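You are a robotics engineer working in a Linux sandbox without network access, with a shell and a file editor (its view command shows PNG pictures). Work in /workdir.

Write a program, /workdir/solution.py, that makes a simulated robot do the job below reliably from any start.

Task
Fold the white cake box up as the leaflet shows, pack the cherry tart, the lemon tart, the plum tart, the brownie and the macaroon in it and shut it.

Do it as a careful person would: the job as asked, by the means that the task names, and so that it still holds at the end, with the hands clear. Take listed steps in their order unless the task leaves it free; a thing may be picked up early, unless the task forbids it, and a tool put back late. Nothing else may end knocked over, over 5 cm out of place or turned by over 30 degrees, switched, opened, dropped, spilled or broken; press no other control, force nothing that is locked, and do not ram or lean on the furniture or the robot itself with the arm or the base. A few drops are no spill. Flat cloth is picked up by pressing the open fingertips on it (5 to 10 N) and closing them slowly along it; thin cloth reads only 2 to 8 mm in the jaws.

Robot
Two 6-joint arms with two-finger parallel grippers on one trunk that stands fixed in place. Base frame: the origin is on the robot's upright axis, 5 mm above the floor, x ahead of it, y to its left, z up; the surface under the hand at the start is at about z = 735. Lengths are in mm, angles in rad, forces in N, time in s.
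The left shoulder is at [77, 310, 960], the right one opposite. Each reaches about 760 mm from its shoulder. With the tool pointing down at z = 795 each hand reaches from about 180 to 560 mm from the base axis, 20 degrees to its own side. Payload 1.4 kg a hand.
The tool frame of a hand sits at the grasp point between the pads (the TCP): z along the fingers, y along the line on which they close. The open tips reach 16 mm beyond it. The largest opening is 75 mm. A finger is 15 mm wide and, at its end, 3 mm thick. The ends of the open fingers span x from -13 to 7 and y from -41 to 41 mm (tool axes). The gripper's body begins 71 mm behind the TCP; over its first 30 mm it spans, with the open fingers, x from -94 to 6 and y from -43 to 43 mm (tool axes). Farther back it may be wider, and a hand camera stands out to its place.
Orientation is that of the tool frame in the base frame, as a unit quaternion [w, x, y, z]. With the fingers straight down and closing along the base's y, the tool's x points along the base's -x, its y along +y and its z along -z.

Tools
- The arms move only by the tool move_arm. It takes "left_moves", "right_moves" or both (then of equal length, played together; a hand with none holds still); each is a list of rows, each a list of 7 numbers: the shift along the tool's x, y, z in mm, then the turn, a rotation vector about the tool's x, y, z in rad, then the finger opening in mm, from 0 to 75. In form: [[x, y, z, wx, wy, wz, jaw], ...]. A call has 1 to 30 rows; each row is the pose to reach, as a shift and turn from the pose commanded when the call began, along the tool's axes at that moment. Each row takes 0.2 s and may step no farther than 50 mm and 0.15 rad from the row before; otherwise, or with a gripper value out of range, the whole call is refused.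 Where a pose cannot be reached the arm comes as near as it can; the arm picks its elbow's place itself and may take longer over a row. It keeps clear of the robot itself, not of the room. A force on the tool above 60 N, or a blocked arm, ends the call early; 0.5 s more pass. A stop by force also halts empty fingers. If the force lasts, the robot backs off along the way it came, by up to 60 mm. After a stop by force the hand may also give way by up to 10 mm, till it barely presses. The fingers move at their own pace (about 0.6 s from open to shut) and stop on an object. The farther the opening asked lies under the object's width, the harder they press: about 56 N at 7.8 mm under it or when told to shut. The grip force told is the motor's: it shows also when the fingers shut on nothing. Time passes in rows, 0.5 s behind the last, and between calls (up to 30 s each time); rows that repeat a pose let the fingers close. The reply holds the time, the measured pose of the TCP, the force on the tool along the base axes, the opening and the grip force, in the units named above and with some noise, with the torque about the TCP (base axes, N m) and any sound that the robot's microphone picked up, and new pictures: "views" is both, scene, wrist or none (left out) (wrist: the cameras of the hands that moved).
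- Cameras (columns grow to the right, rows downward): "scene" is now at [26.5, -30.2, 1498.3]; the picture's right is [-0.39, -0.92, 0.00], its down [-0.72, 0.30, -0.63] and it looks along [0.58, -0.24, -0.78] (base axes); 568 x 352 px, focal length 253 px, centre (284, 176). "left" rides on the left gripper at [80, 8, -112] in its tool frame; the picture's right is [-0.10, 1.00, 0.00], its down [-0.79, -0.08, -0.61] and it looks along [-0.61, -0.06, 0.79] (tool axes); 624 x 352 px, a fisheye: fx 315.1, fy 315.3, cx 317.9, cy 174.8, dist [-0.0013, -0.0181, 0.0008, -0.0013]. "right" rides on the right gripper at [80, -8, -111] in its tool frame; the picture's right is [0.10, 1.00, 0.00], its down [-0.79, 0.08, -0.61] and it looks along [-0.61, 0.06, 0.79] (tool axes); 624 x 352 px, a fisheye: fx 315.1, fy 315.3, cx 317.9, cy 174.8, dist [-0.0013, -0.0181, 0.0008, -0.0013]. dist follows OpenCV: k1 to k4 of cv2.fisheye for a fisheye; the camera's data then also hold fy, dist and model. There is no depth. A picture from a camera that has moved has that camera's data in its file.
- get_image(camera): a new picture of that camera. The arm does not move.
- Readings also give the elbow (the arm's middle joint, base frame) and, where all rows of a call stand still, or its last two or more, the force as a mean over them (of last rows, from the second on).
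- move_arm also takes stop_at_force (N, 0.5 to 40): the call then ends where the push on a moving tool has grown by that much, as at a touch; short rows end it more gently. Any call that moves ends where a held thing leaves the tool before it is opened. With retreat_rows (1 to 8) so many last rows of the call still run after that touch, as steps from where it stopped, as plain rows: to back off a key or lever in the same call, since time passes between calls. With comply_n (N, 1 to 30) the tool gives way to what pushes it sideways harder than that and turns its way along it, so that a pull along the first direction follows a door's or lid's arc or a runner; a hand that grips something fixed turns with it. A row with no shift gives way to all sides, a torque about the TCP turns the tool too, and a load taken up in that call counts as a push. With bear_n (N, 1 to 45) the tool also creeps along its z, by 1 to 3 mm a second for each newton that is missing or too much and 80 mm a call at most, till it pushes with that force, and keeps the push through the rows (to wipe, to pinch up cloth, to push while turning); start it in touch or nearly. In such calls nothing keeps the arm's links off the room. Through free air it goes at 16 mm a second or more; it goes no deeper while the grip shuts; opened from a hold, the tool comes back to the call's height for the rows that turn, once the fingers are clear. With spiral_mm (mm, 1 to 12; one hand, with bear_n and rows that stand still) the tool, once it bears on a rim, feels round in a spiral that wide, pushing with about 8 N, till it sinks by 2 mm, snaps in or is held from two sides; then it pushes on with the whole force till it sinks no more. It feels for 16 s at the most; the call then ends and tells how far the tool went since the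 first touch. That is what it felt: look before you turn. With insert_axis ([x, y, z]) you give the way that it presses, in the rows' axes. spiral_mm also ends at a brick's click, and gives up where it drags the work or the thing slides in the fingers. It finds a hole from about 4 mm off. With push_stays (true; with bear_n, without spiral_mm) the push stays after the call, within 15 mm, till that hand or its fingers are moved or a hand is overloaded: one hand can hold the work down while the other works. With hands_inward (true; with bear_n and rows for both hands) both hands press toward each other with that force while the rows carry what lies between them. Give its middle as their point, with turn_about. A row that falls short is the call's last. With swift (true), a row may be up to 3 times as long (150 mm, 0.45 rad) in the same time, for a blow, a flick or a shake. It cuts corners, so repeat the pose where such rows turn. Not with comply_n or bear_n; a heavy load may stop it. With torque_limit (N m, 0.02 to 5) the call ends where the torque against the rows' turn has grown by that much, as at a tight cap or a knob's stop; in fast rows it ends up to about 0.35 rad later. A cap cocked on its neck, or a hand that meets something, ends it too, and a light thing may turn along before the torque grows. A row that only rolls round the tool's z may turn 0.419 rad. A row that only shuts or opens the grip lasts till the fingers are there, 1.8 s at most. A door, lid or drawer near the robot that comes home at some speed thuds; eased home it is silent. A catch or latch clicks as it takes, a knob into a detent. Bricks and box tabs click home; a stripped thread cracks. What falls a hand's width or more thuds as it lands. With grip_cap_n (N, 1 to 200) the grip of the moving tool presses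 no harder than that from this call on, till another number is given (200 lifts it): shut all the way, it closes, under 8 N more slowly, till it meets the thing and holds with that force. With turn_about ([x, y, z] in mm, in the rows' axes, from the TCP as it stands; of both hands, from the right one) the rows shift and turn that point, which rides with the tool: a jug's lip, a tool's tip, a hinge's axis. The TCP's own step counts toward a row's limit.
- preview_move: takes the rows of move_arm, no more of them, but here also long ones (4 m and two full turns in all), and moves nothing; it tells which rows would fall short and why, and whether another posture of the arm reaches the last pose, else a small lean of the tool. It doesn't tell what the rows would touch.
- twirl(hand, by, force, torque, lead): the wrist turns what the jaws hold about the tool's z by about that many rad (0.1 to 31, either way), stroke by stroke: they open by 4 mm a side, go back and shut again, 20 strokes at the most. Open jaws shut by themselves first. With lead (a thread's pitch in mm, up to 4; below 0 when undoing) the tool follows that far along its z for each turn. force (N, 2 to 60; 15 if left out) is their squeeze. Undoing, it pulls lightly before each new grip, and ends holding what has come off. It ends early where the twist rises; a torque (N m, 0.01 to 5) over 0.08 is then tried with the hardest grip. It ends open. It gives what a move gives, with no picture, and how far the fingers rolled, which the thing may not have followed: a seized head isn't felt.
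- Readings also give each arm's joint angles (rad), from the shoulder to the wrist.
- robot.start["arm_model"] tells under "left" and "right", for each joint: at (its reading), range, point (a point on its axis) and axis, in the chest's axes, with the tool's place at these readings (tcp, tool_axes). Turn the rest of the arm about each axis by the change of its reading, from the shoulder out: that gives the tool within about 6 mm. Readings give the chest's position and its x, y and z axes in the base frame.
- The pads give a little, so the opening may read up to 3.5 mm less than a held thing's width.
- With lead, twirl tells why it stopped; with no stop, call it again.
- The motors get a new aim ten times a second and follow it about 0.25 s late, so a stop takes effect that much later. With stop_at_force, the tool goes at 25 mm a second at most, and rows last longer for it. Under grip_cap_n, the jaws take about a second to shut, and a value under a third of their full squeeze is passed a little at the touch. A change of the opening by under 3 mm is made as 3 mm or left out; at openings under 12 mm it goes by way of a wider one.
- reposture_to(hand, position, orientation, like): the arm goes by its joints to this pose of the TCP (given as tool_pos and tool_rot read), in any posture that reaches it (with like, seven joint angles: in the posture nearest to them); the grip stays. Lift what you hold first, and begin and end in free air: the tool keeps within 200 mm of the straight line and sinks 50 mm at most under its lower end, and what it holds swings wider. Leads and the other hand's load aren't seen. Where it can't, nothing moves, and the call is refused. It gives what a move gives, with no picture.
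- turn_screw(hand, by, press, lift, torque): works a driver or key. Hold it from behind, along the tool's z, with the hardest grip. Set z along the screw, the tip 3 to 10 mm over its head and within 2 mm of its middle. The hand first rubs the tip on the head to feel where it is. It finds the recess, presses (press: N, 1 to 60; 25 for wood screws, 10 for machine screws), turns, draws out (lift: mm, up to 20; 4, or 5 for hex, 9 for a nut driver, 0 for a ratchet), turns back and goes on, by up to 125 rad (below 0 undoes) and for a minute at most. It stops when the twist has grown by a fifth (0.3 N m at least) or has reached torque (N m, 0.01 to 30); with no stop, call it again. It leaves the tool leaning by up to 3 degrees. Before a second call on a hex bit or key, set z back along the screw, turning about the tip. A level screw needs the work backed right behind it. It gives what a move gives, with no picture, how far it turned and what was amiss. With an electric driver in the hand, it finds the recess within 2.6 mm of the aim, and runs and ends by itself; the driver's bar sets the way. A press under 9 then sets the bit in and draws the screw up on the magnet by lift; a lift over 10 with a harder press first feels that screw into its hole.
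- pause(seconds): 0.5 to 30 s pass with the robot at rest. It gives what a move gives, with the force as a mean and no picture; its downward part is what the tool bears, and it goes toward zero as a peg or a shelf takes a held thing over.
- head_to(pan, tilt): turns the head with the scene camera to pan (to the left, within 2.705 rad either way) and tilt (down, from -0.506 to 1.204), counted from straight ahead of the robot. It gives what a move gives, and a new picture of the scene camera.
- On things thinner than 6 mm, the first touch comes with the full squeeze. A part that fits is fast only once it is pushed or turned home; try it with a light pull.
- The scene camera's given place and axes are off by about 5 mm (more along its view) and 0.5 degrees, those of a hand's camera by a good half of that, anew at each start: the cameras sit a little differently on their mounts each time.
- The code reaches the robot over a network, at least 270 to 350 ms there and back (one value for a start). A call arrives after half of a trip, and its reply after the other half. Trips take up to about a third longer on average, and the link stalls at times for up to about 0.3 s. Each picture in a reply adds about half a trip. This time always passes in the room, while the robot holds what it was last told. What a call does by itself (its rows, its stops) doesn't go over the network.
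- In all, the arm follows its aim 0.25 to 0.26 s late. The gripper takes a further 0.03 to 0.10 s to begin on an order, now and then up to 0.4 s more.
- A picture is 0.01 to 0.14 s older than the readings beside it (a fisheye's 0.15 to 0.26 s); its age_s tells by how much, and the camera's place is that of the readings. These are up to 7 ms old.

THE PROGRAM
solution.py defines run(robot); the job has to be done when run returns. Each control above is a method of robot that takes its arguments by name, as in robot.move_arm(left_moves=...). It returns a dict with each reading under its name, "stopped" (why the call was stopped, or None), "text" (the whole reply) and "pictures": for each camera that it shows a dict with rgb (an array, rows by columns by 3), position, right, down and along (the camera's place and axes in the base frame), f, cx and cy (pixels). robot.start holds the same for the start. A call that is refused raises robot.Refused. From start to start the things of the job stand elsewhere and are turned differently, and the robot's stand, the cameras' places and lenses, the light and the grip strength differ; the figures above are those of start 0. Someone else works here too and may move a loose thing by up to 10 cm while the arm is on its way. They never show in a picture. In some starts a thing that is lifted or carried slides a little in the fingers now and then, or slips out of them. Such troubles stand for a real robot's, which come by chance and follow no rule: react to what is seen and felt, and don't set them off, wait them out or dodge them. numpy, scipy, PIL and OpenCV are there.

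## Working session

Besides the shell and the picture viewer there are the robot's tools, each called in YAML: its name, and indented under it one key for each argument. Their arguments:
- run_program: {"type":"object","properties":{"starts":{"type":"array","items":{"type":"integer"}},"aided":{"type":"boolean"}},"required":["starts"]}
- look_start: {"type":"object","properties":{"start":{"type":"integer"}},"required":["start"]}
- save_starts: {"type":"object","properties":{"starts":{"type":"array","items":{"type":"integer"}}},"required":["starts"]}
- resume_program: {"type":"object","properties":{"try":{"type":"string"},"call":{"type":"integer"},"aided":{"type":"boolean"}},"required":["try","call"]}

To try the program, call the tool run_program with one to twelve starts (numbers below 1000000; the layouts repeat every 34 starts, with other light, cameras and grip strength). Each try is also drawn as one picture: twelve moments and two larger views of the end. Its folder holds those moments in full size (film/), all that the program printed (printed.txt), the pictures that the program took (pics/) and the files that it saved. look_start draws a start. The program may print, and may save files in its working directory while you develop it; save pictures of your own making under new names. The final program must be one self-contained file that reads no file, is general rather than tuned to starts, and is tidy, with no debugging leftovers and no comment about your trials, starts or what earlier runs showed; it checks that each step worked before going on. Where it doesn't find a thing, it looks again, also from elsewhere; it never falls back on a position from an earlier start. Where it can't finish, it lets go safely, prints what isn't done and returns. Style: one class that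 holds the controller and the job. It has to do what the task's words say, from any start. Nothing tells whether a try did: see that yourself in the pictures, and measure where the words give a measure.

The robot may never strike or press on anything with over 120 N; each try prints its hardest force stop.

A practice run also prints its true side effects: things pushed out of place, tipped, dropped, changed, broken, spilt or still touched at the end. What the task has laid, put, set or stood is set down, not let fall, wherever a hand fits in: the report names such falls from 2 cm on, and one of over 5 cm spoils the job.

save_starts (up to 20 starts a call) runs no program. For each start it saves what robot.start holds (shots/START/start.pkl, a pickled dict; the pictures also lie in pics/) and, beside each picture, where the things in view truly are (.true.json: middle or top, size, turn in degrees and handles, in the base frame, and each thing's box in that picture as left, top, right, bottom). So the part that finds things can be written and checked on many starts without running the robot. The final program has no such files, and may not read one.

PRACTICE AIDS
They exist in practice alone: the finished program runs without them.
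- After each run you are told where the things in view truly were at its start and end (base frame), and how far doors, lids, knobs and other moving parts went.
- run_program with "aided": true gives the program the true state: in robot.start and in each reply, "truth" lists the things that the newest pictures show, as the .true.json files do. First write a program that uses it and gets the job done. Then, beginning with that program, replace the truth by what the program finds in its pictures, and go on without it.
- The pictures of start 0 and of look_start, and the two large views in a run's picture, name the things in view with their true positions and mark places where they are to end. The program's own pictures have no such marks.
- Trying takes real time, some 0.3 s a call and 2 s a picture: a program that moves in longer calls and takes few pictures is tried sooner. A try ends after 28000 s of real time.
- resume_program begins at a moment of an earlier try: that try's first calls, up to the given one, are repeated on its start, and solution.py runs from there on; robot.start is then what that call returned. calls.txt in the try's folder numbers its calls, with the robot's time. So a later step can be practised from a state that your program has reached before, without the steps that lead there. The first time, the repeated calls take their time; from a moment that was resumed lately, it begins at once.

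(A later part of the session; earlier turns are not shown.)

```bash
cd /workdir && cat dev/p1_arm.py
```

```text
class CakeBoxPacker:
    def __init__(self, robot):
        self.robot = robot
        self.reading = dict(robot.start)
        self.chest = np.array([0, 0, robot.start['chest position'][2]])
        self.mount = {hand: np.zeros(3) for hand in HANDS}
        self.x = np.zeros(35 + len(NAMES))
        offsets = [.015, .025, .025, .035, .035, .05]
        self.P = np.diag(np.r_[[300, 300, 12, .001, .001, 2], offsets, SLACK_SD, offsets, SLACK_SD,
                               [5, 5, 7, .009, .009, .009], [.01] * (len(NAMES) - 1)] ** 2)
        self.x[2] = 742.
        self.aim, self.goal = {}, {}
        for hand in HANDS:
            self.aim[hand], self.goal[hand] = self.joints(hand), Way(self.tool(hand), 75.)
        self.rims = self.rim_points()
        self.skin = self.skin_points()
        self.hulls = [ConvexHull(part).equations for part in [FINGER] + BODY]
        self.scenery = {}

    # ------------------------------------------------------------------ kinematics

    def forward(self, hand, q):
        """The tool's pose at these joint angles, the Jacobian, and a point on each joint's axis."""
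        R, t = np.eye(3), self.chest
        points, axes = np.empty((6, 3)), np.empty((6, 3))
        for i in range(6):
            points[i], axes[i] = R @ AXIS_POINTS[i] + t, R @ AXES[i]
            R = R @ rotation(AXES[i] * q[i])
            t = points[i] - R @ AXIS_POINTS[i]
        mirror = MIRROR[hand]
        tool = mirror @ pose(R, t) @ TOOL @ mirror
        points, axes = apply(mirror, points), apply(mirror, axes) * mirror[1, 1]
        return tool, np.vstack([np.cross(axes, tool[:3, 3] - points).T, axes.T]), points

    def solve(self, hand, target, leeway=0.):
        """The joint readings that truly put the tool at the target; None if there are none."""
        M = MIRROR[hand] @ nudged(target, -self.x[SLACK[hand]]) @ MIRROR[hand] @ inverse(TOOL)
        wrist = apply(M, AXIS_POINTS[5]) - self.chest - AXIS_POINTS[0]
        swing = np.arctan2(wrist[1], wrist[0])
        R = rotation(-swing * UP) @ M[:3, :3]
        pitch, bend, roll = np.arctan2(R[0, 1], R[2, 1]), np.arccos(np.clip(R[1, 1], -1, 1)), np.arctan2(R[1, 0], -R[1, 2])
        pitch = (pitch + np.pi / 2) % (2 * np.pi) - np.pi / 2
        out, up = np.hypot(*wrist[:2]) - 20 - 74 * np.sin(pitch), wrist[2] - 74 * np.cos(pitch)
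        upper, fore, kink = 264., np.hypot(60, 245), np.arctan2(60, 245)
        cosine = (out ** 2 + up ** 2 - upper ** 2 - fore ** 2) / (2 * upper * fore)
        if abs(cosine) > 1:
            return None
        elbow = np.arccos(cosine)
        shoulder = np.arctan2(out, up) - np.arctan2(fore * np.sin(elbow), upper + fore * cosine)
        q = np.array([swing, shoulder, elbow + kink, pitch - shoulder - elbow - kink, bend, roll]) - self.x[OFFSETS[hand]]
        return q if np.all((q > SPAN[0] - leeway) & (q < SPAN[1] + leeway)) else None

    def joints(self, hand):
        return np.delete(self.reading[hand + '_joint angles'], 2)

    def read_tool(self, hand):
        return pose(self.forward(hand, self.joints(hand))[0][:3, :3], self.reading[hand + '_tool_pos'])

    def tool(self, hand, x=None):
        """Where the tool truly is, as far as the filter knows."""
        x = self.x if x is None else x
        q = self.joints(hand)
        bent = gap(self.forward(hand, q)[0], self.forward(hand, q + x[OFFSETS[hand]])[0])
        return nudged(nudged(self.read_tool(hand), bent), x[SLACK[hand]])

    # ------------------------------------------------------------------ motion

    def call(self, name, **arguments):
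        before = {hand: self.read_tool(hand) for hand in HANDS}
        reply = getattr(self.robot, name)(**arguments)
        self.reading.update(reply)
        for hand in HANDS:
            moved = gap(before[hand], self.read_tool(hand))
            keep = np.exp(-np.linalg.norm(moved[:3]) / 200 - np.linalg.norm(moved[3:]))
            part = SLACK[hand]
            self.x[part] *= keep
            self.P[part] *= keep
            self.P[:, part] *= keep
            self.P[part, part] += np.diag((1 - keep ** 2) * SLACK_SD ** 2)
        return reply

    def rows(self, hand, ways, speed):
        """Waypoints cut into steps of one row each."""
        rows, here = [], self.goal[hand]
        for way in ways:
            way = way._replace(jaw=here.jaw if way.jaw is None else way.jaw)
            twist, stride = gap(here.pose, way.pose), .2 * (way.speed or speed)
            count = int(np.ceil(max(np.linalg.norm(twist[:3]) / min(stride, 40), np.abs(way.push - here.push)[:3].max() / 8,
                                    np.linalg.norm(twist[3:]) / min(.12, stride / 120), 1)))
            rows += [Way(nudged(here.pose, twist * share), way.jaw, here.push + (way.push - here.push) * share)
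                     for share in np.arange(1, count + 1) / count]
            here = way
        return rows

    def sprung(self, hand, q, push):
        """The command under which the soft joints rest at q and exert the push."""
        return q + push @ self.forward(hand, q)[1] / STIFFNESS if push.any() else q

    def aims(self, hand, rows):
        """The joint angles to command for the rows, each joint led by its friction."""
        aims, at, lead = [], self.joints(hand), 0.
        for row in rows:
            q = self.solve(hand, row.pose, leeway=.1)
            if q is None:
                raise Trouble(f'the {hand} arm cannot reach a pose')
            want = np.clip((q - at) / .003, -1, 1)
            lead = np.where(np.abs(want) > .1, want, .6 * lead)
            at = np.clip(at, q + (lead - 1) * JOINT_LAG, q + (lead + 1) * JOINT_LAG)
            aims.append(self.sprung(hand, q, row.push) + lead * JOINT_LAG)
        return np.clip(aims, SPAN[0] + .004, SPAN[1] - .004)

    def move(self, speed=200., hold=0, views=None, grip=None, **ways):
        """Takes one or both hands through their waypoints, and holds the last for some rows."""
        rows = {hand: self.rows(hand, way, speed) for hand, way in ways.items()}
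        count = max(map(len, rows.values())) + hold
        rows = {hand: own + own[-1:] * (count - len(own)) for hand, own in rows.items()}
        aims = {hand: np.vstack([self.aim[hand], self.aims(hand, own)]) for hand, own in rows.items()}
        poses = {hand: [self.forward(hand, q)[0] for q in own] for hand, own in aims.items()}
        places = [0.]
        for k in range(count):
            size = np.max([np.linalg.norm(gap(own[k], own[k + 1]).reshape(2, 3), axis=1) / [48, .144] for own in poses.values()])
            places += list(np.linspace(k, k + 1, int(size) + 2)[1:])
        for first in range(1, len(places), 30):
            part = places[first:first + 30]
            arguments = {'views': views} if views and part[-1] == count else {}
            if grip:
                arguments['grip_cap_n'] = grip
            sent = {hand: np.transpose([np.interp(part, range(count + 1), own) for own in aims[hand].T]) for hand in rows}
            for hand in rows:
                back = inverse(self.forward(hand, self.aim[hand])[0])
                moves = [back @ self.forward(hand, q)[0] for q in sent[hand]]
                arguments[hand + '_moves'] = [[*map(float, M[:3, 3]), *map(float, rotvec(M[:3, :3])),
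                                               float(rows[hand][int(np.ceil(place)) - 1].jaw)] for M, place in zip(moves, part)]
            reply = self.call('move_arm', **arguments)
            for hand in rows:
                self.aim[hand], self.goal[hand] = sent[hand][-1], rows[hand][int(np.ceil(part[-1])) - 1]
            if reply['stopped'] or 'out of reach' in reply['text']:
                for hand in rows:
                    self.aim[hand], self.goal[hand] = self.joints(hand), Way(self.tool(hand), self.goal[hand].jaw)
                raise Trouble(f"a move ended early ({reply['stopped'] or 'out of reach'})")
        return reply

    # ------------------------------------------------------------------ keeping clear

    @staticmethod
    def skin_points():
        """Points all over the flat blank, for each panel."""
        skin = {}
        for name, (_, _, _, outline) in PANELS.items():
            low, high = np.min(outline, 0) + .5, np.max(outline, 0) - .5
            grid = np.stack(np.meshgrid(*(np.linspace(a, b, int((b - a) / 11) + 2) for a, b in zip(low, high))), -1)
            grid = grid.reshape(-1, 2)[inside(outline, grid.reshape(-1, 2))]
            skin[name] = np.c_[grid, np.full(len(grid), CARD / 2)]
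        return skin

    def box_points(self, x=None):
        box = self.box(x)
        return np.vstack([apply(box @ M, self.skin[name]) for name, M in self.panel_poses(x).items()])

    def arm_points(self, hand, way=None):
        """Points all over a hand and points along its arm's links: as they are now, or at a waypoint."""
        q = self.joints(hand) if way is None else self.solve(hand, way.pose, leeway=.1)
        tool, _, joints = self.forward(hand, q + self.x[OFFSETS[hand]])
        finger = FILLED[0] + [0, (way or self.goal[hand]).jaw / 2, 0]
        return (apply(tool, np.vstack([finger, finger * [1, -1, 1], *FILLED[1:]])),
                np.linspace(joints[1:4], joints[2:5], 6).reshape(-1, 3))

    def clearance(self, hand, way, points, other=None):
        """How far a hand and its arm stay from the points, the trunk and the other arm (at a waypoint, if given)."""
        q = self.solve(hand, way.pose, leeway=.1)
        if q is None:
            return -1000.
        other_parts, other_links = self.arm_points(OTHER[hand], other)
        local = apply(inverse(way.pose), np.vstack([points, other_parts]))
        local = local[np.abs(local - [0, 0, -87]).max(1) < 170]
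        finger = np.c_[local[:, 0], np.abs(local[:, 1]) - way.jaw / 2, local[:, 2]]
        room = [(own @ hull[:, :3].T + hull[:, 3]).max(1).min(initial=60)
                for own, hull in zip([finger] + [local] * len(BODY), self.hulls)]
        parts, links = self.arm_points(hand, way)
        high = points[points[:, 2] > links[:, 2].min() - 110]
        room += [cdist(links, high).min(initial=110) - 50, cdist(links, other_links).min() - 100,
                 cdist(links, other_parts).min() - 55, cdist(parts, other_links).min() - 55]
        parts = apply(self.forward(hand, self.sprung(hand, q, way.push))[0], np.vstack(self.hand_parts(way.jaw)))
        room.append(np.maximum(parts[:, 0] - 178, np.minimum(parts[:, 2] - self.chest[2] + 50, parts[:, 0] - 110)).min())
        return min(room)

    def ease(self, hand, way):
        """How far a waypoint lies inside the arm's reach, roughly in mm."""
        q = self.solve(hand, way.pose)
        if q is None:
            return -1000.
        both = np.array([q, self.sprung(hand, q, way.push)])
        return 300 * (np.minimum(both - SPAN[0], SPAN[1] - both) - [.03, .03, .12, .03, .08, .03]).min()

    def room(self, hand, ways, points, other=None):
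        """The least clearance and ease along some waypoints."""
        least = min(self.ease(hand, way) for way in ways)
        return least if least < 0 else min(least, *(self.clearance(hand, way, points, other) for way in ways))

    def obstacles(self, box=True):
        points = np.vstack([np.zeros((0, 3)), *self.scenery.values(), *([self.box_points()] if box else [])])
        return points[points[:, 2] > self.x[2] + 6]

    def lifted(self, hand, M, height):
        """The pose raised, and drawn in towards the shoulder as far as its reach needs."""
        inward = unit((apply(MIRROR[hand], AXIS_POINTS[0]) - M[:3, 3]) * [1, 1, 0])
        for shift in (0, 1, -1, 2, -2, 3, 4, 6):
            raised = pose(p=height * (UP + shift * inward / 8)) @ M
            if not height or self.ease(hand, Way(raised)) > 0:
                return raised
        return None

    def route(self, hand, target, jaw):
        """Waypoints up, across and down to the target that keep as clear of everything as can be."""
        here, points, routes = self.goal[hand], self.obstacles(), []
        for level in self.x[2] + np.array([45, 90, 140, 200, 260, 320]):
            ends = [self.lifted(hand, M, max(0., level - M[2, 3])) for M in (here.pose, target)]
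            a, b = (None if M is None else self.solve(hand, M, leeway=.1) for M in ends)
            if a is None or b is None:
                continue
            across = [Way(nudged(self.forward(hand, q + self.x[OFFSETS[hand]])[0], self.x[SLACK[hand]]), jaw)
                      for q in np.linspace(a, b, int(np.abs(b - a).max() / .08) + 2)]
            lowest = min(apply(way.pose, np.vstack(self.hand_parts(jaw)))[:, 2].min() for way in across) - self.x[2]
            room = min(lowest, *(self.clearance(hand, way, points) for way in across))
            routes.append((room, [Way(ends[0], here.jaw), *across[1:], Way(target, jaw, speed=120)]))
            if room > 18:
                break
        room, ways = max(routes, key=lambda route: route[0], default=(-1, None))
        if room < 0:
            raise Trouble(f'there is no clear way for the {hand} hand')
        return ways

    def travel(self, hand, target, jaw=None, **options):
        jaw = self.goal[hand].jaw if jaw is None else jaw
        return self.move(**{hand: self.route(hand, target, jaw)}, **options)

    @staticmethod
    def downward(hand, point, roll=0., lean=0.):
        """Axes of a hand over a point: its camera turned by roll from the shoulder's side, its fingers leaning away."""
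        out = unit((point - apply(MIRROR[hand], AXIS_POINTS[0])) * [1, 1, 0])
        across = np.cross(UP, out)
        return about(across, -lean) @ about(UP, roll) @ np.array([-out, across, -UP]).T

    def vantage(self, hand, point, distance, rolls=(0, 40, -40, 80, -80)):
        """A clear pose from which the hand's camera sees the point, just above the fingertips."""
        points = self.obstacles()
        for lean in (0, 15, -15, 30, 45):
            for roll in rolls:
                R = self.downward(hand, point, roll, lean)
                M = pose(R, point - R @ ([80, 0, -112] + distance * unit([-.45, 0, 1])))
                if self.room(hand, [Way(M, 75.)], points) > 12:
                    return M
        raise Trouble(f'the {hand} camera cannot be brought to look at a place')
```

```bash
cd /workdir && cat dev/p2_see.py
```

```text
    # ------------------------------------------------------------------ the box's model

    def box(self, x=None):
        return nudged(np.eye(4), np.r_[(self.x if x is None else x)[:5], 0]) @ pose(
            rotation(UP * (self.x if x is None else x)[5]))

    def angle(self, name):
        return self.x[CREASE[name]]

    def panel_poses(self, x=None):
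        """Each panel's pose in the box frame."""
        x = self.x if x is None else x
        poses = {'floor': np.eye(4)}
        for name in NAMES[1:]:
            parent, point, away, _ = PANELS[name]
            point = np.array([*point, CARD / 2])
            R = rotation(np.array([away[1], -away[0], 0]) * np.radians(x[CREASE[name]]))
            poses[name] = poses[parent] @ pose(R, point - R @ point)
        return poses

    @staticmethod
    def carried(name):
        """Indices of a panel and of all that hang on it."""
        return [NAMES.index(name)] + [i for other in NAMES if PANELS[other][0] == name
                                      for i in CakeBoxPacker.carried(other)]

    @staticmethod
    def rim_points():
        """Points along the blank's cut edges: panel index, u, v and the outward normal."""
        rows = []
        for index, name in enumerate(NAMES):
            for outline in SLOTS if name == 'floor' else [PANELS[name][3]]:
                outline = np.array(outline, float)
                for a, b in zip(outline, np.roll(outline, -1, 0)):
                    count = int(np.linalg.norm(b - a) / 4 + .1)
                    if count:
                        normal = unit([b[1] - a[1], a[0] - b[0]])
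                        points = a + np.outer((np.arange(count) + .5) / count, b - a)
                        joined = np.any([inside(PANELS[other][3], points + .5 * normal)
                                         for other in NAMES if other != name], 0)
                        rows += [(index, *point, *normal) for point in points[~joined]]
        return np.array(rows)

    def visible_rims(self, eye, x):
        """The rim points that an eye sees, all in the box frame: panel index, point, normal, tangent."""
        poses = np.array(list(self.panel_poses(x).values()))
        index = self.rims[:, 0].astype(int)
        eyes = np.array([apply(inverse(M), eye) for M in poses])
        flat = np.c_[self.rims[:, 1:3], np.where(eyes[index, 2] > CARD / 2, CARD, 0.)]
        points = np.einsum('nij,nj->ni', poses[index, :3, :3], flat) + poses[index, :3, 3]
        normals = np.einsum('nij,nj->ni', poses[index, :3, :2], self.rims[:, 3:5])
        seen = np.abs(eyes[index, 2] - CARD / 2) > .08 * np.linalg.norm(points - eye, axis=1)
        for i, name in enumerate(NAMES):
            local = apply(inverse(poses[i]), points)
            t = (eyes[i, 2] - CARD / 2) / (eyes[i, 2] - local[:, 2] + 1e-9)
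            behind = np.flatnonzero((t > 0) & (t < .99) & (index != i) & seen)
            hits = eyes[i] + t[behind, None] * (local[behind] - eyes[i])
            seen[behind[inside(PANELS[name][3], hits)]] = False
        return index[seen], points[seen], normals[seen], np.cross(poses[index, :3, 2], normals)[seen]

    # ------------------------------------------------------------------ seeing

    def camera(self, name, picture, x=None):
        """A camera's true pose."""
        x = self.x if x is None else x
        axes = np.transpose([picture['right'], picture['down'], picture['along']])
        told = pose(Rotation.from_matrix(axes).as_matrix(), picture['position'])
        if name == 'scene':
            return nudged(told, x[SLACK[name]])
        return self.tool(name, x) @ pose(p=self.mount[name]) @ inverse(self.read_tool(name)) @ told

    @staticmethod
    def hand_parts(jaw):
        """Convex parts of a hand, in its tool frame."""
        return [(FINGER + [0, jaw / 2, 0]) * [1, s, 1] for s in (1, -1)] + BODY

    def hidden(self, name, picture):
        """The pixels that the robot itself covers."""
        mask = np.zeros(picture['rgb'].shape[:2], np.uint8)
        to_camera = inverse(self.camera(name, picture))
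        for hand in HANDS:
            parts = self.hand_parts(self.reading[hand + '_gripper_width'])
            parts = [apply(self.tool(hand), part) for part in (parts[:3] if hand == name else parts)]
            if hand != name:
                points = self.forward(hand, self.joints(hand))[2]
                ball = corners((-36, -36, -36), (36, 36, 36))
                parts += [np.vstack([a + ball, b + ball]) for a, b in zip(points[:-1], points[1:])]
            for part in parts:
                part = apply(to_camera, part)
                share = np.linspace(0, 1, 4)[:, None, None, None]
                part = (part[:, None] * share + part[None] * (1 - share)).reshape(-1, 3)
                part = part[part[:, 2] > 20]
                if len(part) > 2:
                    pixels = np.clip(project(picture, part), -3000, 3000).astype(np.int32)
                    cv2.fillConvexPoly(mask, cv2.convexHull(pixels), 1)
        grow = 5 if name == 'scene' else 11
        return cv2.dilate(mask, np.ones((grow, grow), np.uint8)).astype(np.float32)

    @staticmethod
    def whiteness(picture):
        rgb = picture['rgb'].astype(np.float32)
        return np.log(cv2.GaussianBlur((rgb.min(2) + rgb.mean(2)) / 2, (0, 0), .7) + 60)

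    def view_of_rims(self, name, picture, mask, x):
        """The rim points in a picture: panel index, base-frame point, pixel, outward pixel normal, weight."""
        camera, box = self.camera(name, picture, x), self.box(x)
        index, points, normals, tangents = self.visible_rims(apply(inverse(box), camera[:3, 3]), x)
        to_camera = inverse(camera) @ box
        local = apply(to_camera, points)
        pixels = project(picture, local)
        along = project(picture, apply(to_camera, points + tangents)) - pixels
        across = unit(np.c_[along[:, 1], -along[:, 0]])
        across *= np.sign(((project(picture, apply(to_camera, points + normals)) - pixels) * across).sum(1))[:, None]
        keep = np.all((pixels > 3) & (pixels < np.array(mask.shape[::-1]) - 4), 1) & (unit(local)[:, 2] > .5)
        keep[keep] = mask[pixels[keep, 1].astype(int), pixels[keep, 0].astype(int)] == 0
        weight = np.minimum(1, np.linalg.norm(along, axis=1) * 4 / 3)
        return index[keep], apply(box, points[keep]), pixels[keep], across[keep], weight[keep]

    @staticmethod
    def edges_near(white, mask, pixels, across, reach):
        """For each pixel the way to the nearest good drop from card to background, and its strength."""
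        steps = np.arange(-reach - 2, reach + 3.)
        line = pixels[:, None] + steps[None, :, None] * across[:, None]
        aside = 1.5 * np.c_[-across[:, 1], across[:, 0]][:, None]
        profile = (sample(white, line) + sample(white, line + aside) + sample(white, line - aside)) / 3
        drop = (profile[:, :-2] - profile[:, 2:]) * (sample(mask, line)[:, 1:-1] == 0)
        peak = (drop[:, 1:-1] >= drop[:, :-2]) & (drop[:, 1:-1] > drop[:, 2:])
        merit = peak * np.minimum(drop[:, 1:-1], .2) * (1 - .5 * (steps[2:-2] / reach) ** 2)
        best, row = merit.argmax(1), np.arange(len(pixels))
        a, b, c = drop[row, best], drop[row, best + 1], drop[row, best + 2]
        way = steps[2:-2][best] + np.clip(.5 * (a - c) / (a - 2 * b + c - 1e-9), -.5, .5)
        return way, np.clip((b - .04) / .08, 0, 1) * (merit.max(1) > 0)

    def edge_jacobian(self, name, picture, x, index, points, pixels, across):
        """How far each rim pixel moves along its normal for each part of the state."""
        camera, box = self.camera(name, picture, x), self.box(x)
        to_camera = inverse(camera)
        slope = np.stack([((project(picture, apply(to_camera, points + .1 * e)) - pixels) * across).sum(1) * 10
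                          for e in np.eye(3)], 1)
        J = np.zeros((len(points), len(x)))
        J[:, BOX] = np.c_[slope, np.cross(points - box[:3, 3], slope)]
        centre = camera[:3, 3] if name == 'scene' else self.tool(name, x)[:3, 3]
        J[:, SLACK[name]] = -np.c_[slope, np.cross(points - centre, slope)]
        if name != 'scene':
            J[:, OFFSETS[name]] = J[:, SLACK[name]] @ self.forward(name, self.joints(name))[1]
        for crease, M in list(self.panel_poses(x).items())[1:]:
            _, point, away, _ = PANELS[crease]
            axis, point = (box @ M)[:3, :3] @ [away[1], -away[0], 0], apply(box @ M, [*point, CARD / 2])
            swing = (np.cross(axis, points - point) * slope).sum(1) * np.pi / 180
            J[:, CREASE[crease]] = swing * np.isin(index, self.carried(crease))
        return J

    def fit(self, views, x, reaches):
        """Fits the state to the card's edges in the views, starting from x.

        Returns the state, its covariance, and for each panel the weight of its rim that was found and in view.
        """
        prior = np.linalg.inv(self.P)
        tally = np.zeros((2, len(NAMES)))
        for reach in reaches:
            parts = []
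            for name, picture, white, mask in views:
                index, points, pixels, across, weight = self.view_of_rims(name, picture, mask, x)
                if len(index):
                    near = max(2, reach // 3) if name == 'scene' else reach
                    way, strength = self.edges_near(white, mask, pixels, across, near)
                    J = self.edge_jacobian(name, picture, x, index, points, pixels, across)
                    parts.append((J, way, strength, weight, index, np.full(len(way), near)))
            if not parts:
                return self.x, self.P, tally
            J, way, strength, weight, index, near = (np.concatenate(part) for part in zip(*parts))
            step = np.zeros(len(x))
            for share in (1, 1 / 2, 1 / 3, 1 / 4, 1 / 4):
                w = strength * weight / (1 + ((way - J @ step) / (share * near + .3)) ** 2) ** 2 / np.maximum(2, near / 2) ** 2
                information = J.T @ (J * w[:, None]) + prior
                step = np.linalg.solve(information, J.T @ (w * way) - prior @ (x - self.x))
            x = x + step
        found = (strength > .2) & (np.abs(way - J @ step) < 1.5)
        tally = np.array([np.bincount(index, weight * found, len(NAMES)), np.bincount(index, weight, len(NAMES))])
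        return x, np.linalg.inv(information), tally

    def views(self, pictures):
        return [(name, picture, self.whiteness(picture), self.hidden(name, picture))
                for name, picture in pictures.items()]

    def loosen(self, shift=0., turn=0., **creases):
        """Tells the filter that the box may have slid, or that creases are near new angles: name=(angle, spread)."""
        self.P[[0, 1, 5], [0, 1, 5]] += np.array([shift, shift, np.radians(turn)]) ** 2
        for name, (angle, spread) in creases.items():
            i = CREASE[name]
            self.P[i] = self.P[:, i] = 0
            self.x[i], self.P[i, i] = angle, spread ** 2

    @staticmethod
    def apex_near(picture, pixel):
        """The end of the dark finger that points up towards this pixel, and its contrast."""
        left, top = np.round(pixel).astype(int) - 18
        grey = cv2.resize(picture['rgb'][top:top + 42, left:left + 37].astype(np.float32).mean(2), None,
                          fx=4, fy=4, interpolation=cv2.INTER_CUBIC)
        dark, light = np.percentile(grey[-12:], 8), np.percentile(grey[:72], 20)
        count, labels = cv2.connectedComponents((grey < (dark + light) / 2).astype(np.uint8))
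        rows, columns = np.nonzero(labels == np.bincount(labels[-1], labels[-1] > 0, count).argmax())
        end = [columns[rows <= rows.min() + 8].mean() + .5, rows.min()]
        return np.array([left, top]) + np.array(end) / 4 - .5, (light - dark) * (rows.min() > 0)

    def find_fingertips(self, hand, picture):
        """Learns where the camera sits against the fingertips, from a picture of them over the white card."""
        self.mount[hand] = np.zeros(3)
        to_camera = inverse(self.camera(hand, picture)) @ self.tool(hand)
        tips = np.array([[6.5, s * (self.reading[hand + '_gripper_width'] / 2 + 1.25), 16] for s in (1, -1)])
        pixels = project(picture, apply(to_camera, tips))
        seen, contrast = zip(*(self.apex_near(picture, pixel) for pixel in pixels))
        J = np.stack([(project(picture, apply(to_camera, tips - e)) - pixels).ravel() for e in np.eye(3)], 1)
        off = (seen - pixels).ravel()
        mount = np.linalg.solve(J.T @ J + .04 * np.eye(3), J.T @ off)
        good = min(contrast) > 50 and np.abs(J @ mount - off).max() < 1.5 and np.abs(mount).max() < 7
        self.mount[hand] = mount * good
        return good
```

```bash
cd /workdir && cat dev/p3_fold.py
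```

```text
    # ------------------------------------------------------------------ bending a flap against a braced finger

    def crease(self, name, along=0.):
        """A frame on the underside of a panel's crease: x along it, y away from the parent, z up from the parent."""
        parent, point, away, _ = PANELS[name]
        R = np.array([[away[1], -away[0], 0], [*away, 0], UP]).T
        return self.box() @ self.panel_poses()[parent] @ pose(R, [*point, 0]) @ pose(p=[along, 0, 0])

    @staticmethod
    def astride(frame, stance, inset, tilt, jaw, height=0., press=0.):
        """The inner fingertip on the card inside a crease, the outer one beyond it and raised by the tilt."""
        R = about([1, 0, 0], tilt) @ about([0, 1, 0], -stance.flip * stance.pitch)
        foot = np.array([0, -inset - 2.5, CARD + height + .1 * abs(stance.pitch)])
        M = frame @ pose(R, foot) @ pose(np.diag([-stance.flip, stance.flip, -1.]), [0, jaw / 2 + 2.5, 0]) @ pose(p=-TIP)
        force = -press * frame[:3, 2]
        return Way(M, jaw, np.r_[force, np.cross(apply(frame, foot) - M[:3, 3], force)])

    def profile(self, name):
        """Length and angle of a flap out to the corner that a finger takes; how far out and up the flap reaches."""
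        poses = self.panel_poses()
        to_crease = inverse(self.crease(name)) @ self.box()
        chain = {'top': ('top', 'inner'), 'front': ('front', 'top', 'inner')}.get(name, (name,))
        ends = [apply(to_crease @ poses[part], [*(np.add(PANELS[part][1], LENGTH[part] * np.array(PANELS[part][2]))), CARD / 2])
                for part in chain]
        y, z = ends[int(name == 'top' or name == 'front' and self.angle(name) < FLAT)][1:] - [0, CARD / 2]
        return np.hypot(y, z), np.degrees(np.arctan2(z, y)), max(0., *(end[1] for end in ends)), max(end[2] for end in ends)

    @staticmethod
    def stroke(length, inset, start, target):
        """Tilts, jaw openings and flap angles of a stroke.

        The hand first rolls the flap up without sliding on its edge; if the flap is then steep enough
        to slide, the jaws close on to the target.
        """
        def edge(angle, tilt):
            """The opening at which the outer finger touches the flap, and how far up the finger its edge lies."""
            ends = np.array([[0, 0, -CARD / 2], [0, length, -CARD / 2]]) @ about([1, 0, 0], angle).T
            root, end = (ends + [0, inset + 2.5, -CARD / 2]) @ about([1, 0, 0], tilt)
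            at_tip = root[1] + (end[1] - root[1]) * np.clip(-root[2] / (end[2] - root[2] + 1e-9), 0, 1)
            return max(end[1], at_tip if angle > 90 else 0) - 2.5, end[2]

        first = -np.degrees(np.arctan2(CARD, length + inset + 6)) if start < FLAT else 0.
        path, angle = [], start
        for tilt in np.linspace(first, TILT, 9):
            while angle < min(target, 88 + tilt) and edge(angle + .5, tilt)[1] <= edge(start, first)[1]:
                angle += .5
            path.append((tilt, edge(angle, tilt)[0], angle))
        if angle > TILT + 42 and start >= FLAT:
            path += [(TILT, edge(step, TILT)[0], step) for step in np.linspace(angle, target, int(abs(target - angle) / 9) + 2)[1:]]
        return path

    def stroke_plan(self, name, stance, target):
        """The path of the flap's next stroke, the height to come from, and the maker of its waypoints."""
        length, start, extent, height = self.profile(name)
        inset = min(36., 68 - extent)
        path = self.stroke(length, inset, max(0., start), target + start - self.angle(name))
        return path, height + 14, partial(self.astride, self.crease(name, stance.along), stance, inset)

    def balance(self, hand, at, tilt):
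        """Rolls the pressing hand till both fingertips bear on what is under them."""
        step, last = 1.8, 0
        for _ in range(6):
            force, moment = self.reading[hand + '_ft_force'][2], 1000 * np.array(self.reading[hand + '_moment'])
            axis = unit(gap(at(0, 75.).pose, at(10, 75.).pose)[3:])
            off = moment @ axis / (75 * max(force, 10)) + .07
            step /= 2 if off * last < 0 else 1
            if abs(off) < .2 or step < .4:
                break
            tilt, last = tilt + step * np.clip(off, -.6, .6), off
            self.move(**{hand: [at(tilt, 75., press=PRESS)]}, hold=1)
        return tilt

    def bend(self, name, stance, target, stay=False):
        """One stroke on a flap. Returns the angle that it should have reached."""
        hand = stance.hand
        path, high, at = self.stroke_plan(name, stance, target)
        if np.linalg.norm(gap(self.goal[hand].pose, at(0, 75., high).pose) * [1, 1, .3, 100, 100, 100]) > 25:
            self.survey(self.travel(hand, at(0, 75., high + 15).pose, 75., hold=2, views='wrist'))
            path, high, at = self.stroke_plan(name, stance, target)
        tilt = 1.3 * path[0][0]
        ways = [at(tilt, 75., high), at(tilt, 75., 5), at(tilt, 75., -1)._replace(speed=30), at(tilt, 75., press=PRESS)]
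        ways = [way._replace(speed=way.speed or 100) for way in ways]
        if tilt:
            self.move(**{hand: ways}, hold=1)
            tilt, ways = self.balance(hand, at, tilt), []
        roll = [at(step, jaw, press=PRESS)._replace(jaw=jaw - 9 * (angle < path[-1][2] - 5 or angle < TILT + 42))
                for step, jaw, angle in [(tilt, *path[0][1:])] * 4 + path[1:]]
        for i in range(len(roll) - 2, -1, -1):
            roll[i] = roll[i]._replace(jaw=max(roll[i].jaw, roll[-1].jaw))
        done = path[-1][2] > TILT + 42
        self.bent = self.move(**{hand: ways + roll}, speed=45, hold=8 if done else 1, grip=13, views=self.debug_views)
        if stay:
            return at
        jaw = self.reading[hand + '_gripper_width']
        away = [at(TILT, min(jaw + 15, 75.), press=PRESS), at(TILT / 2, 65., press=PRESS / 2), at(0, 75., press=8), at(0, 75., 3)]
        reply = self.move(**{hand: away + [at(0, 75., self.profile(name)[0] + 45 * (name == 'front') + 20)]},
                          speed=90, hold=2, grip=200, views='wrist')
        reached = path[-1][2] - path[0][2] + self.angle(name)
        self.loosen(3, 1.5, **{name: (max(self.angle(name), SET * (reached - FLEX)), 8)})
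        self.survey(reply)
        return reached

    # ------------------------------------------------------------------ the ears

    def ear_plan(self, name, stance):
        """For each sweep of an ear about a braced finger: its path and the maker of its waypoints."""
        signs = np.sign([*PANELS[name][1], 1])
        lean = stance.pitch if stance.flip * signs[0] * signs[1] < 0 else 44 - stance.pitch

        def at(foot, heading, *arguments):
            out = about(UP, heading)[:, 0] * signs
            frame = self.box() @ pose(np.array([np.cross(out, UP), out, UP]).T, foot * signs)
            return self.astride(frame, stance, -2.5, 6, *arguments)

        return [(np.array(path), partial(at, (u - shift * lean, v, 0))) for (u, v), shift, path in EAR_SWEEPS]

    def fold_ear(self, name, stance):
        hand = stance.hand
        sweeps = self.ear_plan(name, stance)[int(self.angle(name) > 45):]
        path, at = sweeps[0]
        self.survey(self.travel(hand, at(*path[0], 62).pose, 75., hold=2, views='wrist'))
        ways = [at(*path[0], 5)._replace(speed=100)]
        for path, at in sweeps:
            ways += [at(*path[0], 4), at(*path[0], -1)._replace(speed=30), at(*path[0], 0, 20)]
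            ways += [at(*step, 0, 20) for step in np.linspace(path[:-1], path[1:], 4, axis=1)[:, 1:].reshape(-1, 2)]
            self.bent = self.move(**{hand: ways}, speed=70, hold=4, grip=11, views=self.debug_views)
            self.move(**{hand: [at(path[-1, 0] - 6, 60., 0, 20), at(70, 75., 0, 10), at(60, 75., 3)]}, speed=90, grip=200)
            ways = []
        reply = self.move(**{hand: [at(60, 75., 70)]}, speed=120, hold=2, views='wrist')
        self.loosen(6, 4, **{name: (80, 8)})
        self.survey(reply)
```

```bash
cd /workdir && cat dev/dbg.py
```

```text
import pickle, time
from PIL import Image
np.set_printoptions(precision=1,suppress=True,linewidth=220)
TN={'right front ear':'fearR','left front ear':'fearL','right back ear':'bearR','left back ear':'bearL','right side':'sideR','left side':'sideL','front wall':'front','wall top':'top','inner wall':'inner','back wall':'back','lid':'lid','lid flap':'flap','right lid wing':'wingR','left lid wing':'wingL'}
class Dev(CakeBoxPacker):
    def __init__(s,robot):
        s.log=[]; s.truth={}; s.tt={}; s.n=0; s.ncall=0; s.tag=''
        super().__init__(robot); s.resumed=False
        if 'STATE' in globals():
            import base64,zlib; st=pickle.loads(zlib.decompress(base64.b64decode(STATE))); s.__dict__.update(st); s.goal={h:Way(*g) for h,g in s.goal.items()}; s.resumed=True; s.reading.update(robot.start if not FAKE(s) else {})
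        s.note(robot.start if not(s.resumed and FAKE(s)) else {}); s.log.append(('start',robot.start,None))
    debug_views='wrist'
    def survey(s,r):
        if not FAKE(s): sync(s,r)
    def state(s):
        import copy; d={k:copy.deepcopy(v) for k,v in s.__dict__.items() if k not in('robot','bent','log','rims','skin','hulls','goal','reading','resumed')}
        d['goal']={h:tuple(g) for h,g in s.goal.items()}; d['reading']={k:v for k,v in s.reading.items() if k not in('pictures','truth','text')}; return d
    def note(s,r):
        for t in r.get('truth',[]):
            n=t['name'].replace('white cake box ',''); n=TN.get(n,n); s.truth[n]=t; s.tt[n]=s.ncall
        if s.tt.get('lid')==s.ncall and s.tt.get('back')!=s.ncall and r.get('truth'):
            b=s.truth['white cake box']; p=about(UP,-b['yaw'])@np.subtract(s.truth['lid']['centre'],b['centre']); l=np.radians(s.truth['lid']['now'])
            s.truth['back']={'now':np.degrees(np.arctan2(p[2],p[1]-86.5)-np.arctan2(81.5*np.sin(l),41+81.5*np.cos(l)))}; s.tt['back']=s.ncall
    def call(s,name,**a):
        pre=s.state(); r=super().call(name,**a); s.ncall+=1; s.note(r)
        s.log.append((name,r,dict(pre=pre,n=s.ncall,x=s.x.copy(),P=s.P.astype(np.float32) if r.get('pictures') else None,tag=s.tag,args=a,mount=dict(s.mount))))
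        for l in r['text'].split('\n'):
            if ('sound' in l or 'reach' in l or 'heard' in l or 'click' in l) : print('  !!',s.ncall,l[:150])
        if r['stopped']: print('  !! stopped',s.ncall,r['stopped'])
        return r
    def tangles(s,fresh=True):
        return ' '.join(f"{n}={s.truth[n]['now']:.0f}" for n in NAMES[1:] if n in s.truth and (s.tt[n]==s.ncall or not fresh) and abs(s.truth[n]['now'])>=.5)
    def tbox(s):
        b=s.truth.get('white cake box'); return f"box{[int(v) for v in b['centre']]} y{b['yaw']:.0f} t{b['tilt']}"
    def truth_init(s):
        b=s.truth['white cake box']; s.x[:3]=np.array(b['centre'])-[0,0,1.5]; s.x[5]=np.radians(b['yaw'])
        s.P[[0,1,2,5],[0,1,2,5]]=np.array([.5,.5,.5,.005])**2
    def truth_angles(s,sd=1):
        s.loosen(**{n:(s.truth[n]['now'],sd) for n in NAMES[1:] if n in s.truth})
    def overlay(s,name,pic,x=None,k=2):
        x=s.x if x is None else x; mask=s.hidden(name,pic)
        im=cv2.resize(pic['rgb'],None,fx=k,fy=k,interpolation=cv2.INTER_CUBIC)
        cs,_=cv2.findContours(cv2.resize(mask.astype(np.uint8),None,fx=k,fy=k),cv2.RETR_LIST,cv2.CHAIN_APPROX_NONE); cv2.drawContours(im,cs,-1,(0,0,255),1)
        idx,P,uv,n,w=s.view_of_rims(name,pic,mask,x)
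        if len(idx):
            way,st=s.edges_near(s.whiteness(pic),mask,uv,n,3)
            for p,g in zip(uv,(st>.2)&(abs(way)<1.5)): cv2.circle(im,tuple(int(v) for v in (p+.5)*k),1,(0,255,0) if g else (255,0,0),-1)
        return im
    def save(s):
        s.log.append(('end',{},dict(pre=s.state(),n=s.ncall+1))); pickle.dump(s.log,open('log.pkl','wb'))
    def inbox(s,h,tip=(0.5,0,16)):
        return apply(inverse(s.box())@s.tool(h),tip)
    def say(s,tag,h,tip=(0.5,0,16)):
        g=apply(inverse(s.box())@s.goal[h].pose,tip)
        print(f"{s.ncall:3d} {tag}: goal",g,'is',s.inbox(h,tip),'F',s.box()[:3,:3].T@s.reading[h+'_ft_force'],s.tangles(),s.tbox() if s.tt.get('white cake box')==s.ncall else '')
    def see(s,r,reaches=(24,16,10,6,4,3),only=None):
        v=s.views({k:p for k,p in r['pictures'].items() if only is None or k in only})
        s.x,s.P,t=s.fit(v,s.x.copy(),reaches); (t[0].sum()<.85*t[1].sum() or not getattr(s,'quiet',0)) and print('   fit',t.sum(1),'box',s.x[:3],round(np.degrees(s.x[5]),1))
    def at(s,p,xdir,lean=(0,0),tip=(0.5,0,16)):
        """box-frame tip position; xdir: tool x heading (deg, box frame); lean: (u,v) degrees that the hand leans toward"""
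        R=about(UP,xdir)@np.diag([1.,-1,-1]); R=rotation(np.radians([-lean[1],lean[0],0]))@R
        return s.box()@pose(R,np.array(p,float)-R@tip)
def run(robot):
    s=Dev(robot)
    try: exp(s)
    except Exception as e:
        import traceback; traceback.print_exc(file=__import__('sys').stdout)
    s.save()
PARK={h:pose(np.diag([-1.,1,-1]),[250,480*k,1000]) for h,k in (('left',1),('right',-1))}
def calib(s,h):
    for k,(d,rolls) in enumerate(((205,(0,40,-40,80,-80)),(260,(70,-70,40,-40)))):
        r=s.travel(h,s.vantage(h,s.box()[:3,3],d,rolls),75,hold=2,views='wrist')
        if r['pictures'] and not k: print('tips',s.find_fingertips(h,r['pictures'][h]),s.mount[h])
        s.see(r)
def FAKE(s): return type(s.robot).__name__=='Fake'
def panel(s,name,**ang):
    x=s.x.copy()
    for k,v in ang.items(): x[CREASE[k]]=v
    return s.box()@s.panel_poses(x)[name]
def axes(s,heading,lean=(0,0)): return s.at((0,0,0),heading,lean)[:3,:3]
def against(R,point,normal,depth=14,force=0.):
    P=np.array([[x,y,-d] for d in (0,depth) for x in (-6-.97*d,6) for y in (-2.5-.2*d,2.5+.2*d)])@R.T
    tip=point-normal*(P@normal).min(); M=pose(R,tip-R@TIP); F=-force*normal
    return Way(M,0.,np.r_[F,np.cross(point-M[:3,3],F)])
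def hold_way(s,uv,R,z=0,f=0): return against(R,apply(s.box(),[*uv,3+z]),UP,0,f)
def hold(s,h,uv,R,press=25):
    w=lambda z,f=0: hold_way(s,uv,R,z,f)
    r=s.travel(h,w(60).pose,0,hold=2,views='wrist'); s.see(r)
    s.move(**{h:[w(6),w(-1)._replace(speed=30),w(0,press)]},speed=100,hold=1)
    return lambda: s.move(**{h:[w(0,4),w(4),w(70)]},speed=120)
def choose(s,name,target=120,hands=HANDS):
    pts=s.obstacles(False); best=[]; isear='ear' in name
    for h in hands:
      for f in (1,-1):
        for al in ((0,) if name in('top','front') or isear else (-25,0,25) if 'wing' in name else (-50,-25,0,25,50)):
          for pitch in ((0,12,-12,22) if not isear else (6,0,-8,14,22) if f*np.prod(np.sign(PANELS[name][1]))<0 else (26,20)):
            st=Stance(h,f,al,pitch)
            if isear:
                ways=[w for path,at in s.ear_plan(name,st) for w in(at(*path[0],55),at(*path[0],0,20),at(*path[-1],0,20))]; sg=np.sign(PANELS[name][1]); p0=6+20*(f*sg[0]*sg[1]>0)
            else:
                path,high,at=s.stroke_plan(name,st,target); ways=[at(0,75,60),at(-4,75,press=PRESS),at(TILT,55,press=PRESS),at(TILT,18,press=PRESS)]; p0=0
            best.append((round(s.room(h,ways,pts)),abs(al)/20+abs(pitch-p0)/3,st))
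    best.sort(key=lambda b:-min(b[0],25)+b[1]); print(name,'choice',best[0]); return best[0][2]
def angs(s,names=('front','top','inner','fearR','fearL','sideR','sideL')): return ' '.join(f"{n}={s.truth[n]['now']:.0f}" for n in names if n in s.truth)
def fold(s,name,target,want,st=None,tries=4):
    st=st or choose(s,name,target,('right',))
    for k in range(tries):
        n=s.ncall; a=s.bend(name,st,target); t={TN.get(x['name'].replace('white cake box ','')):x.get('now') for x in s.bent.get('truth',[])}
        print(f"{n}-{s.ncall} {name} plan {a:.0f} was {t.get(name)} w {s.bent[st.hand+'_gripper_width']} g {s.bent[st.hand+'_grasp_force']} -> {s.angle(name):.0f}",s.tbox())
        if s.angle(name)>want: break
def sync(s,r=None):
    b=s.truth['white cake box']
    if s.tt['white cake box']==s.ncall and not FAKE(s):
        i=[0,1,5]; s.P[i]=0; s.P[:,i]=0; s.x[:2]=b['centre'][:2]; s.x[5]=np.radians(b['yaw']); s.P[i,i]=np.array([1,1,.008])**2
    s.truth_angles()
    if r: s.see(r)
def tipway(C,flip,pitch,finger,sz,lean,jaw,force=(0,0)):
    """the end of the inner (-1) or outer (1) finger's pad at (s,z); force (s,z) exerted"""
    R=about([1,0,0],-lean)@about([0,1,0],-flip*pitch); p=np.array([0,-sz[0],sz[1]])
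    M=C@pose(R,p+about([1,0,0],-lean)[:,2]*.1*abs(pitch))@pose(np.diag([-flip,flip,-1.]),[0,-finger*jaw/2,0])@pose(p=-TIP)
    F=C[:3,:3]@[0,-force[0],force[1]]
    return Way(M,float(jaw),np.r_[F,np.cross(apply(C,p)-M[:3,3],F)])
def D(a): return np.array([-np.cos(np.radians(a)),np.sin(np.radians(a))])
def where(s,h,C,tag):
    w=s.reading[h+'_gripper_width']; M=inverse(C)@s.tool(h); a,b=sorted([apply(M,(0.5,k*w/2,16))[1:]*[-1,1] for k in(1,-1)],key=lambda p:p[0])
    print(f"{s.ncall} {tag}: out",a,'in',b,f"w {w:.1f} g {s.reading[h+'_grasp_force']:.1f} F",(C[:3,:3].T@s.reading[h+'_ft_force'])*[1,-1,1],*([s.tangles(),s.tbox()] if tag.strip() else []))
def E(a): return np.array([np.cos(np.radians(a)),np.sin(np.radians(a))])
def withx(s,fn,**ang):
    old=s.x.copy()
    for k,v in ang.items(): s.x[CREASE[k]]=v
    try: return fn()
    finally: s.x=old
def wingway(s,name,flip,pitch,b,jaw,up=0,d=55,l=0,a=80):
    al=(127.5+d-209)*(-1 if name=='wingR' else 1)
    C=withx(s,lambda:s.crease(name,al),back=b,lid=l)
    w=tipway(C,flip,pitch,0,np.array([0,1.5])+(14)*D(a),90-a,jaw)
    return w._replace(pose=w.pose@pose(p=[0,0,-up]))
def shift(s,h,xy,yaw,flip,pitch=0):
    w=lambda z,jaw: tipway(s.crease('front',0),flip,pitch,0,(3.4,z),0,jaw)
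    r=s.travel(h,w(65,40).pose,40,hold=2,views='wrist'); sync(s,r)
    s.move(**{h:[w(18,40),w(18,0)]},speed=80,hold=5,grip=25)
    a=s.x[[0,1,5]].copy(); b=np.array([*xy,a[2]+np.radians((yaw-np.degrees(a[2])+180)%360-180)]); ways=[]
    for p in np.linspace(a,b,8): s.x[[0,1,5]]=p; ways.append(w(18,0))
    s.move(**{h:ways},speed=70,hold=2)
    r=s.move(**{h:[w(18,40)]*3+[w(80,40)]},speed=80,hold=2,grip=200,views='wrist'); sync(s,r); print(s.ncall,'shifted',s.tbox(),s.tangles())
def pushway(s,st,b,l,d,tilt,jaw=0,f=0,off=0):
    C=s.crease('back',st.along); p=[0,1.5]+(41+min(d,0))*E(b)+max(d,0)*E(b+l)+(1.5+off)*E(b+l-90)
    w=s.astride(C,st,-p[0]-2.5,tilt,float(jaw),p[1]-CARD); F=C[:3,:3]@[0,*(f*E(b+l+90))]
    return w._replace(push=np.r_[F,np.cross(apply(C,[0,*p])-w.pose[:3,3],F)])
def goh(s,h,tag,*ways,**k):
    r=s.move(**{h:list(ways)},speed=k.pop('speed',60),hold=k.pop('hold',2),views='both',**k); B=s.box()[:3,:3].T
    print(s.ncall,tag,'off',B@gap(s.goal[h].pose,s.tool(h))[:3],'F',B@s.reading[h+'_ft_force'],angs(s,('back','lid','flap','wingL','wingR','bearL','bearR')),s.tbox()); return r
```

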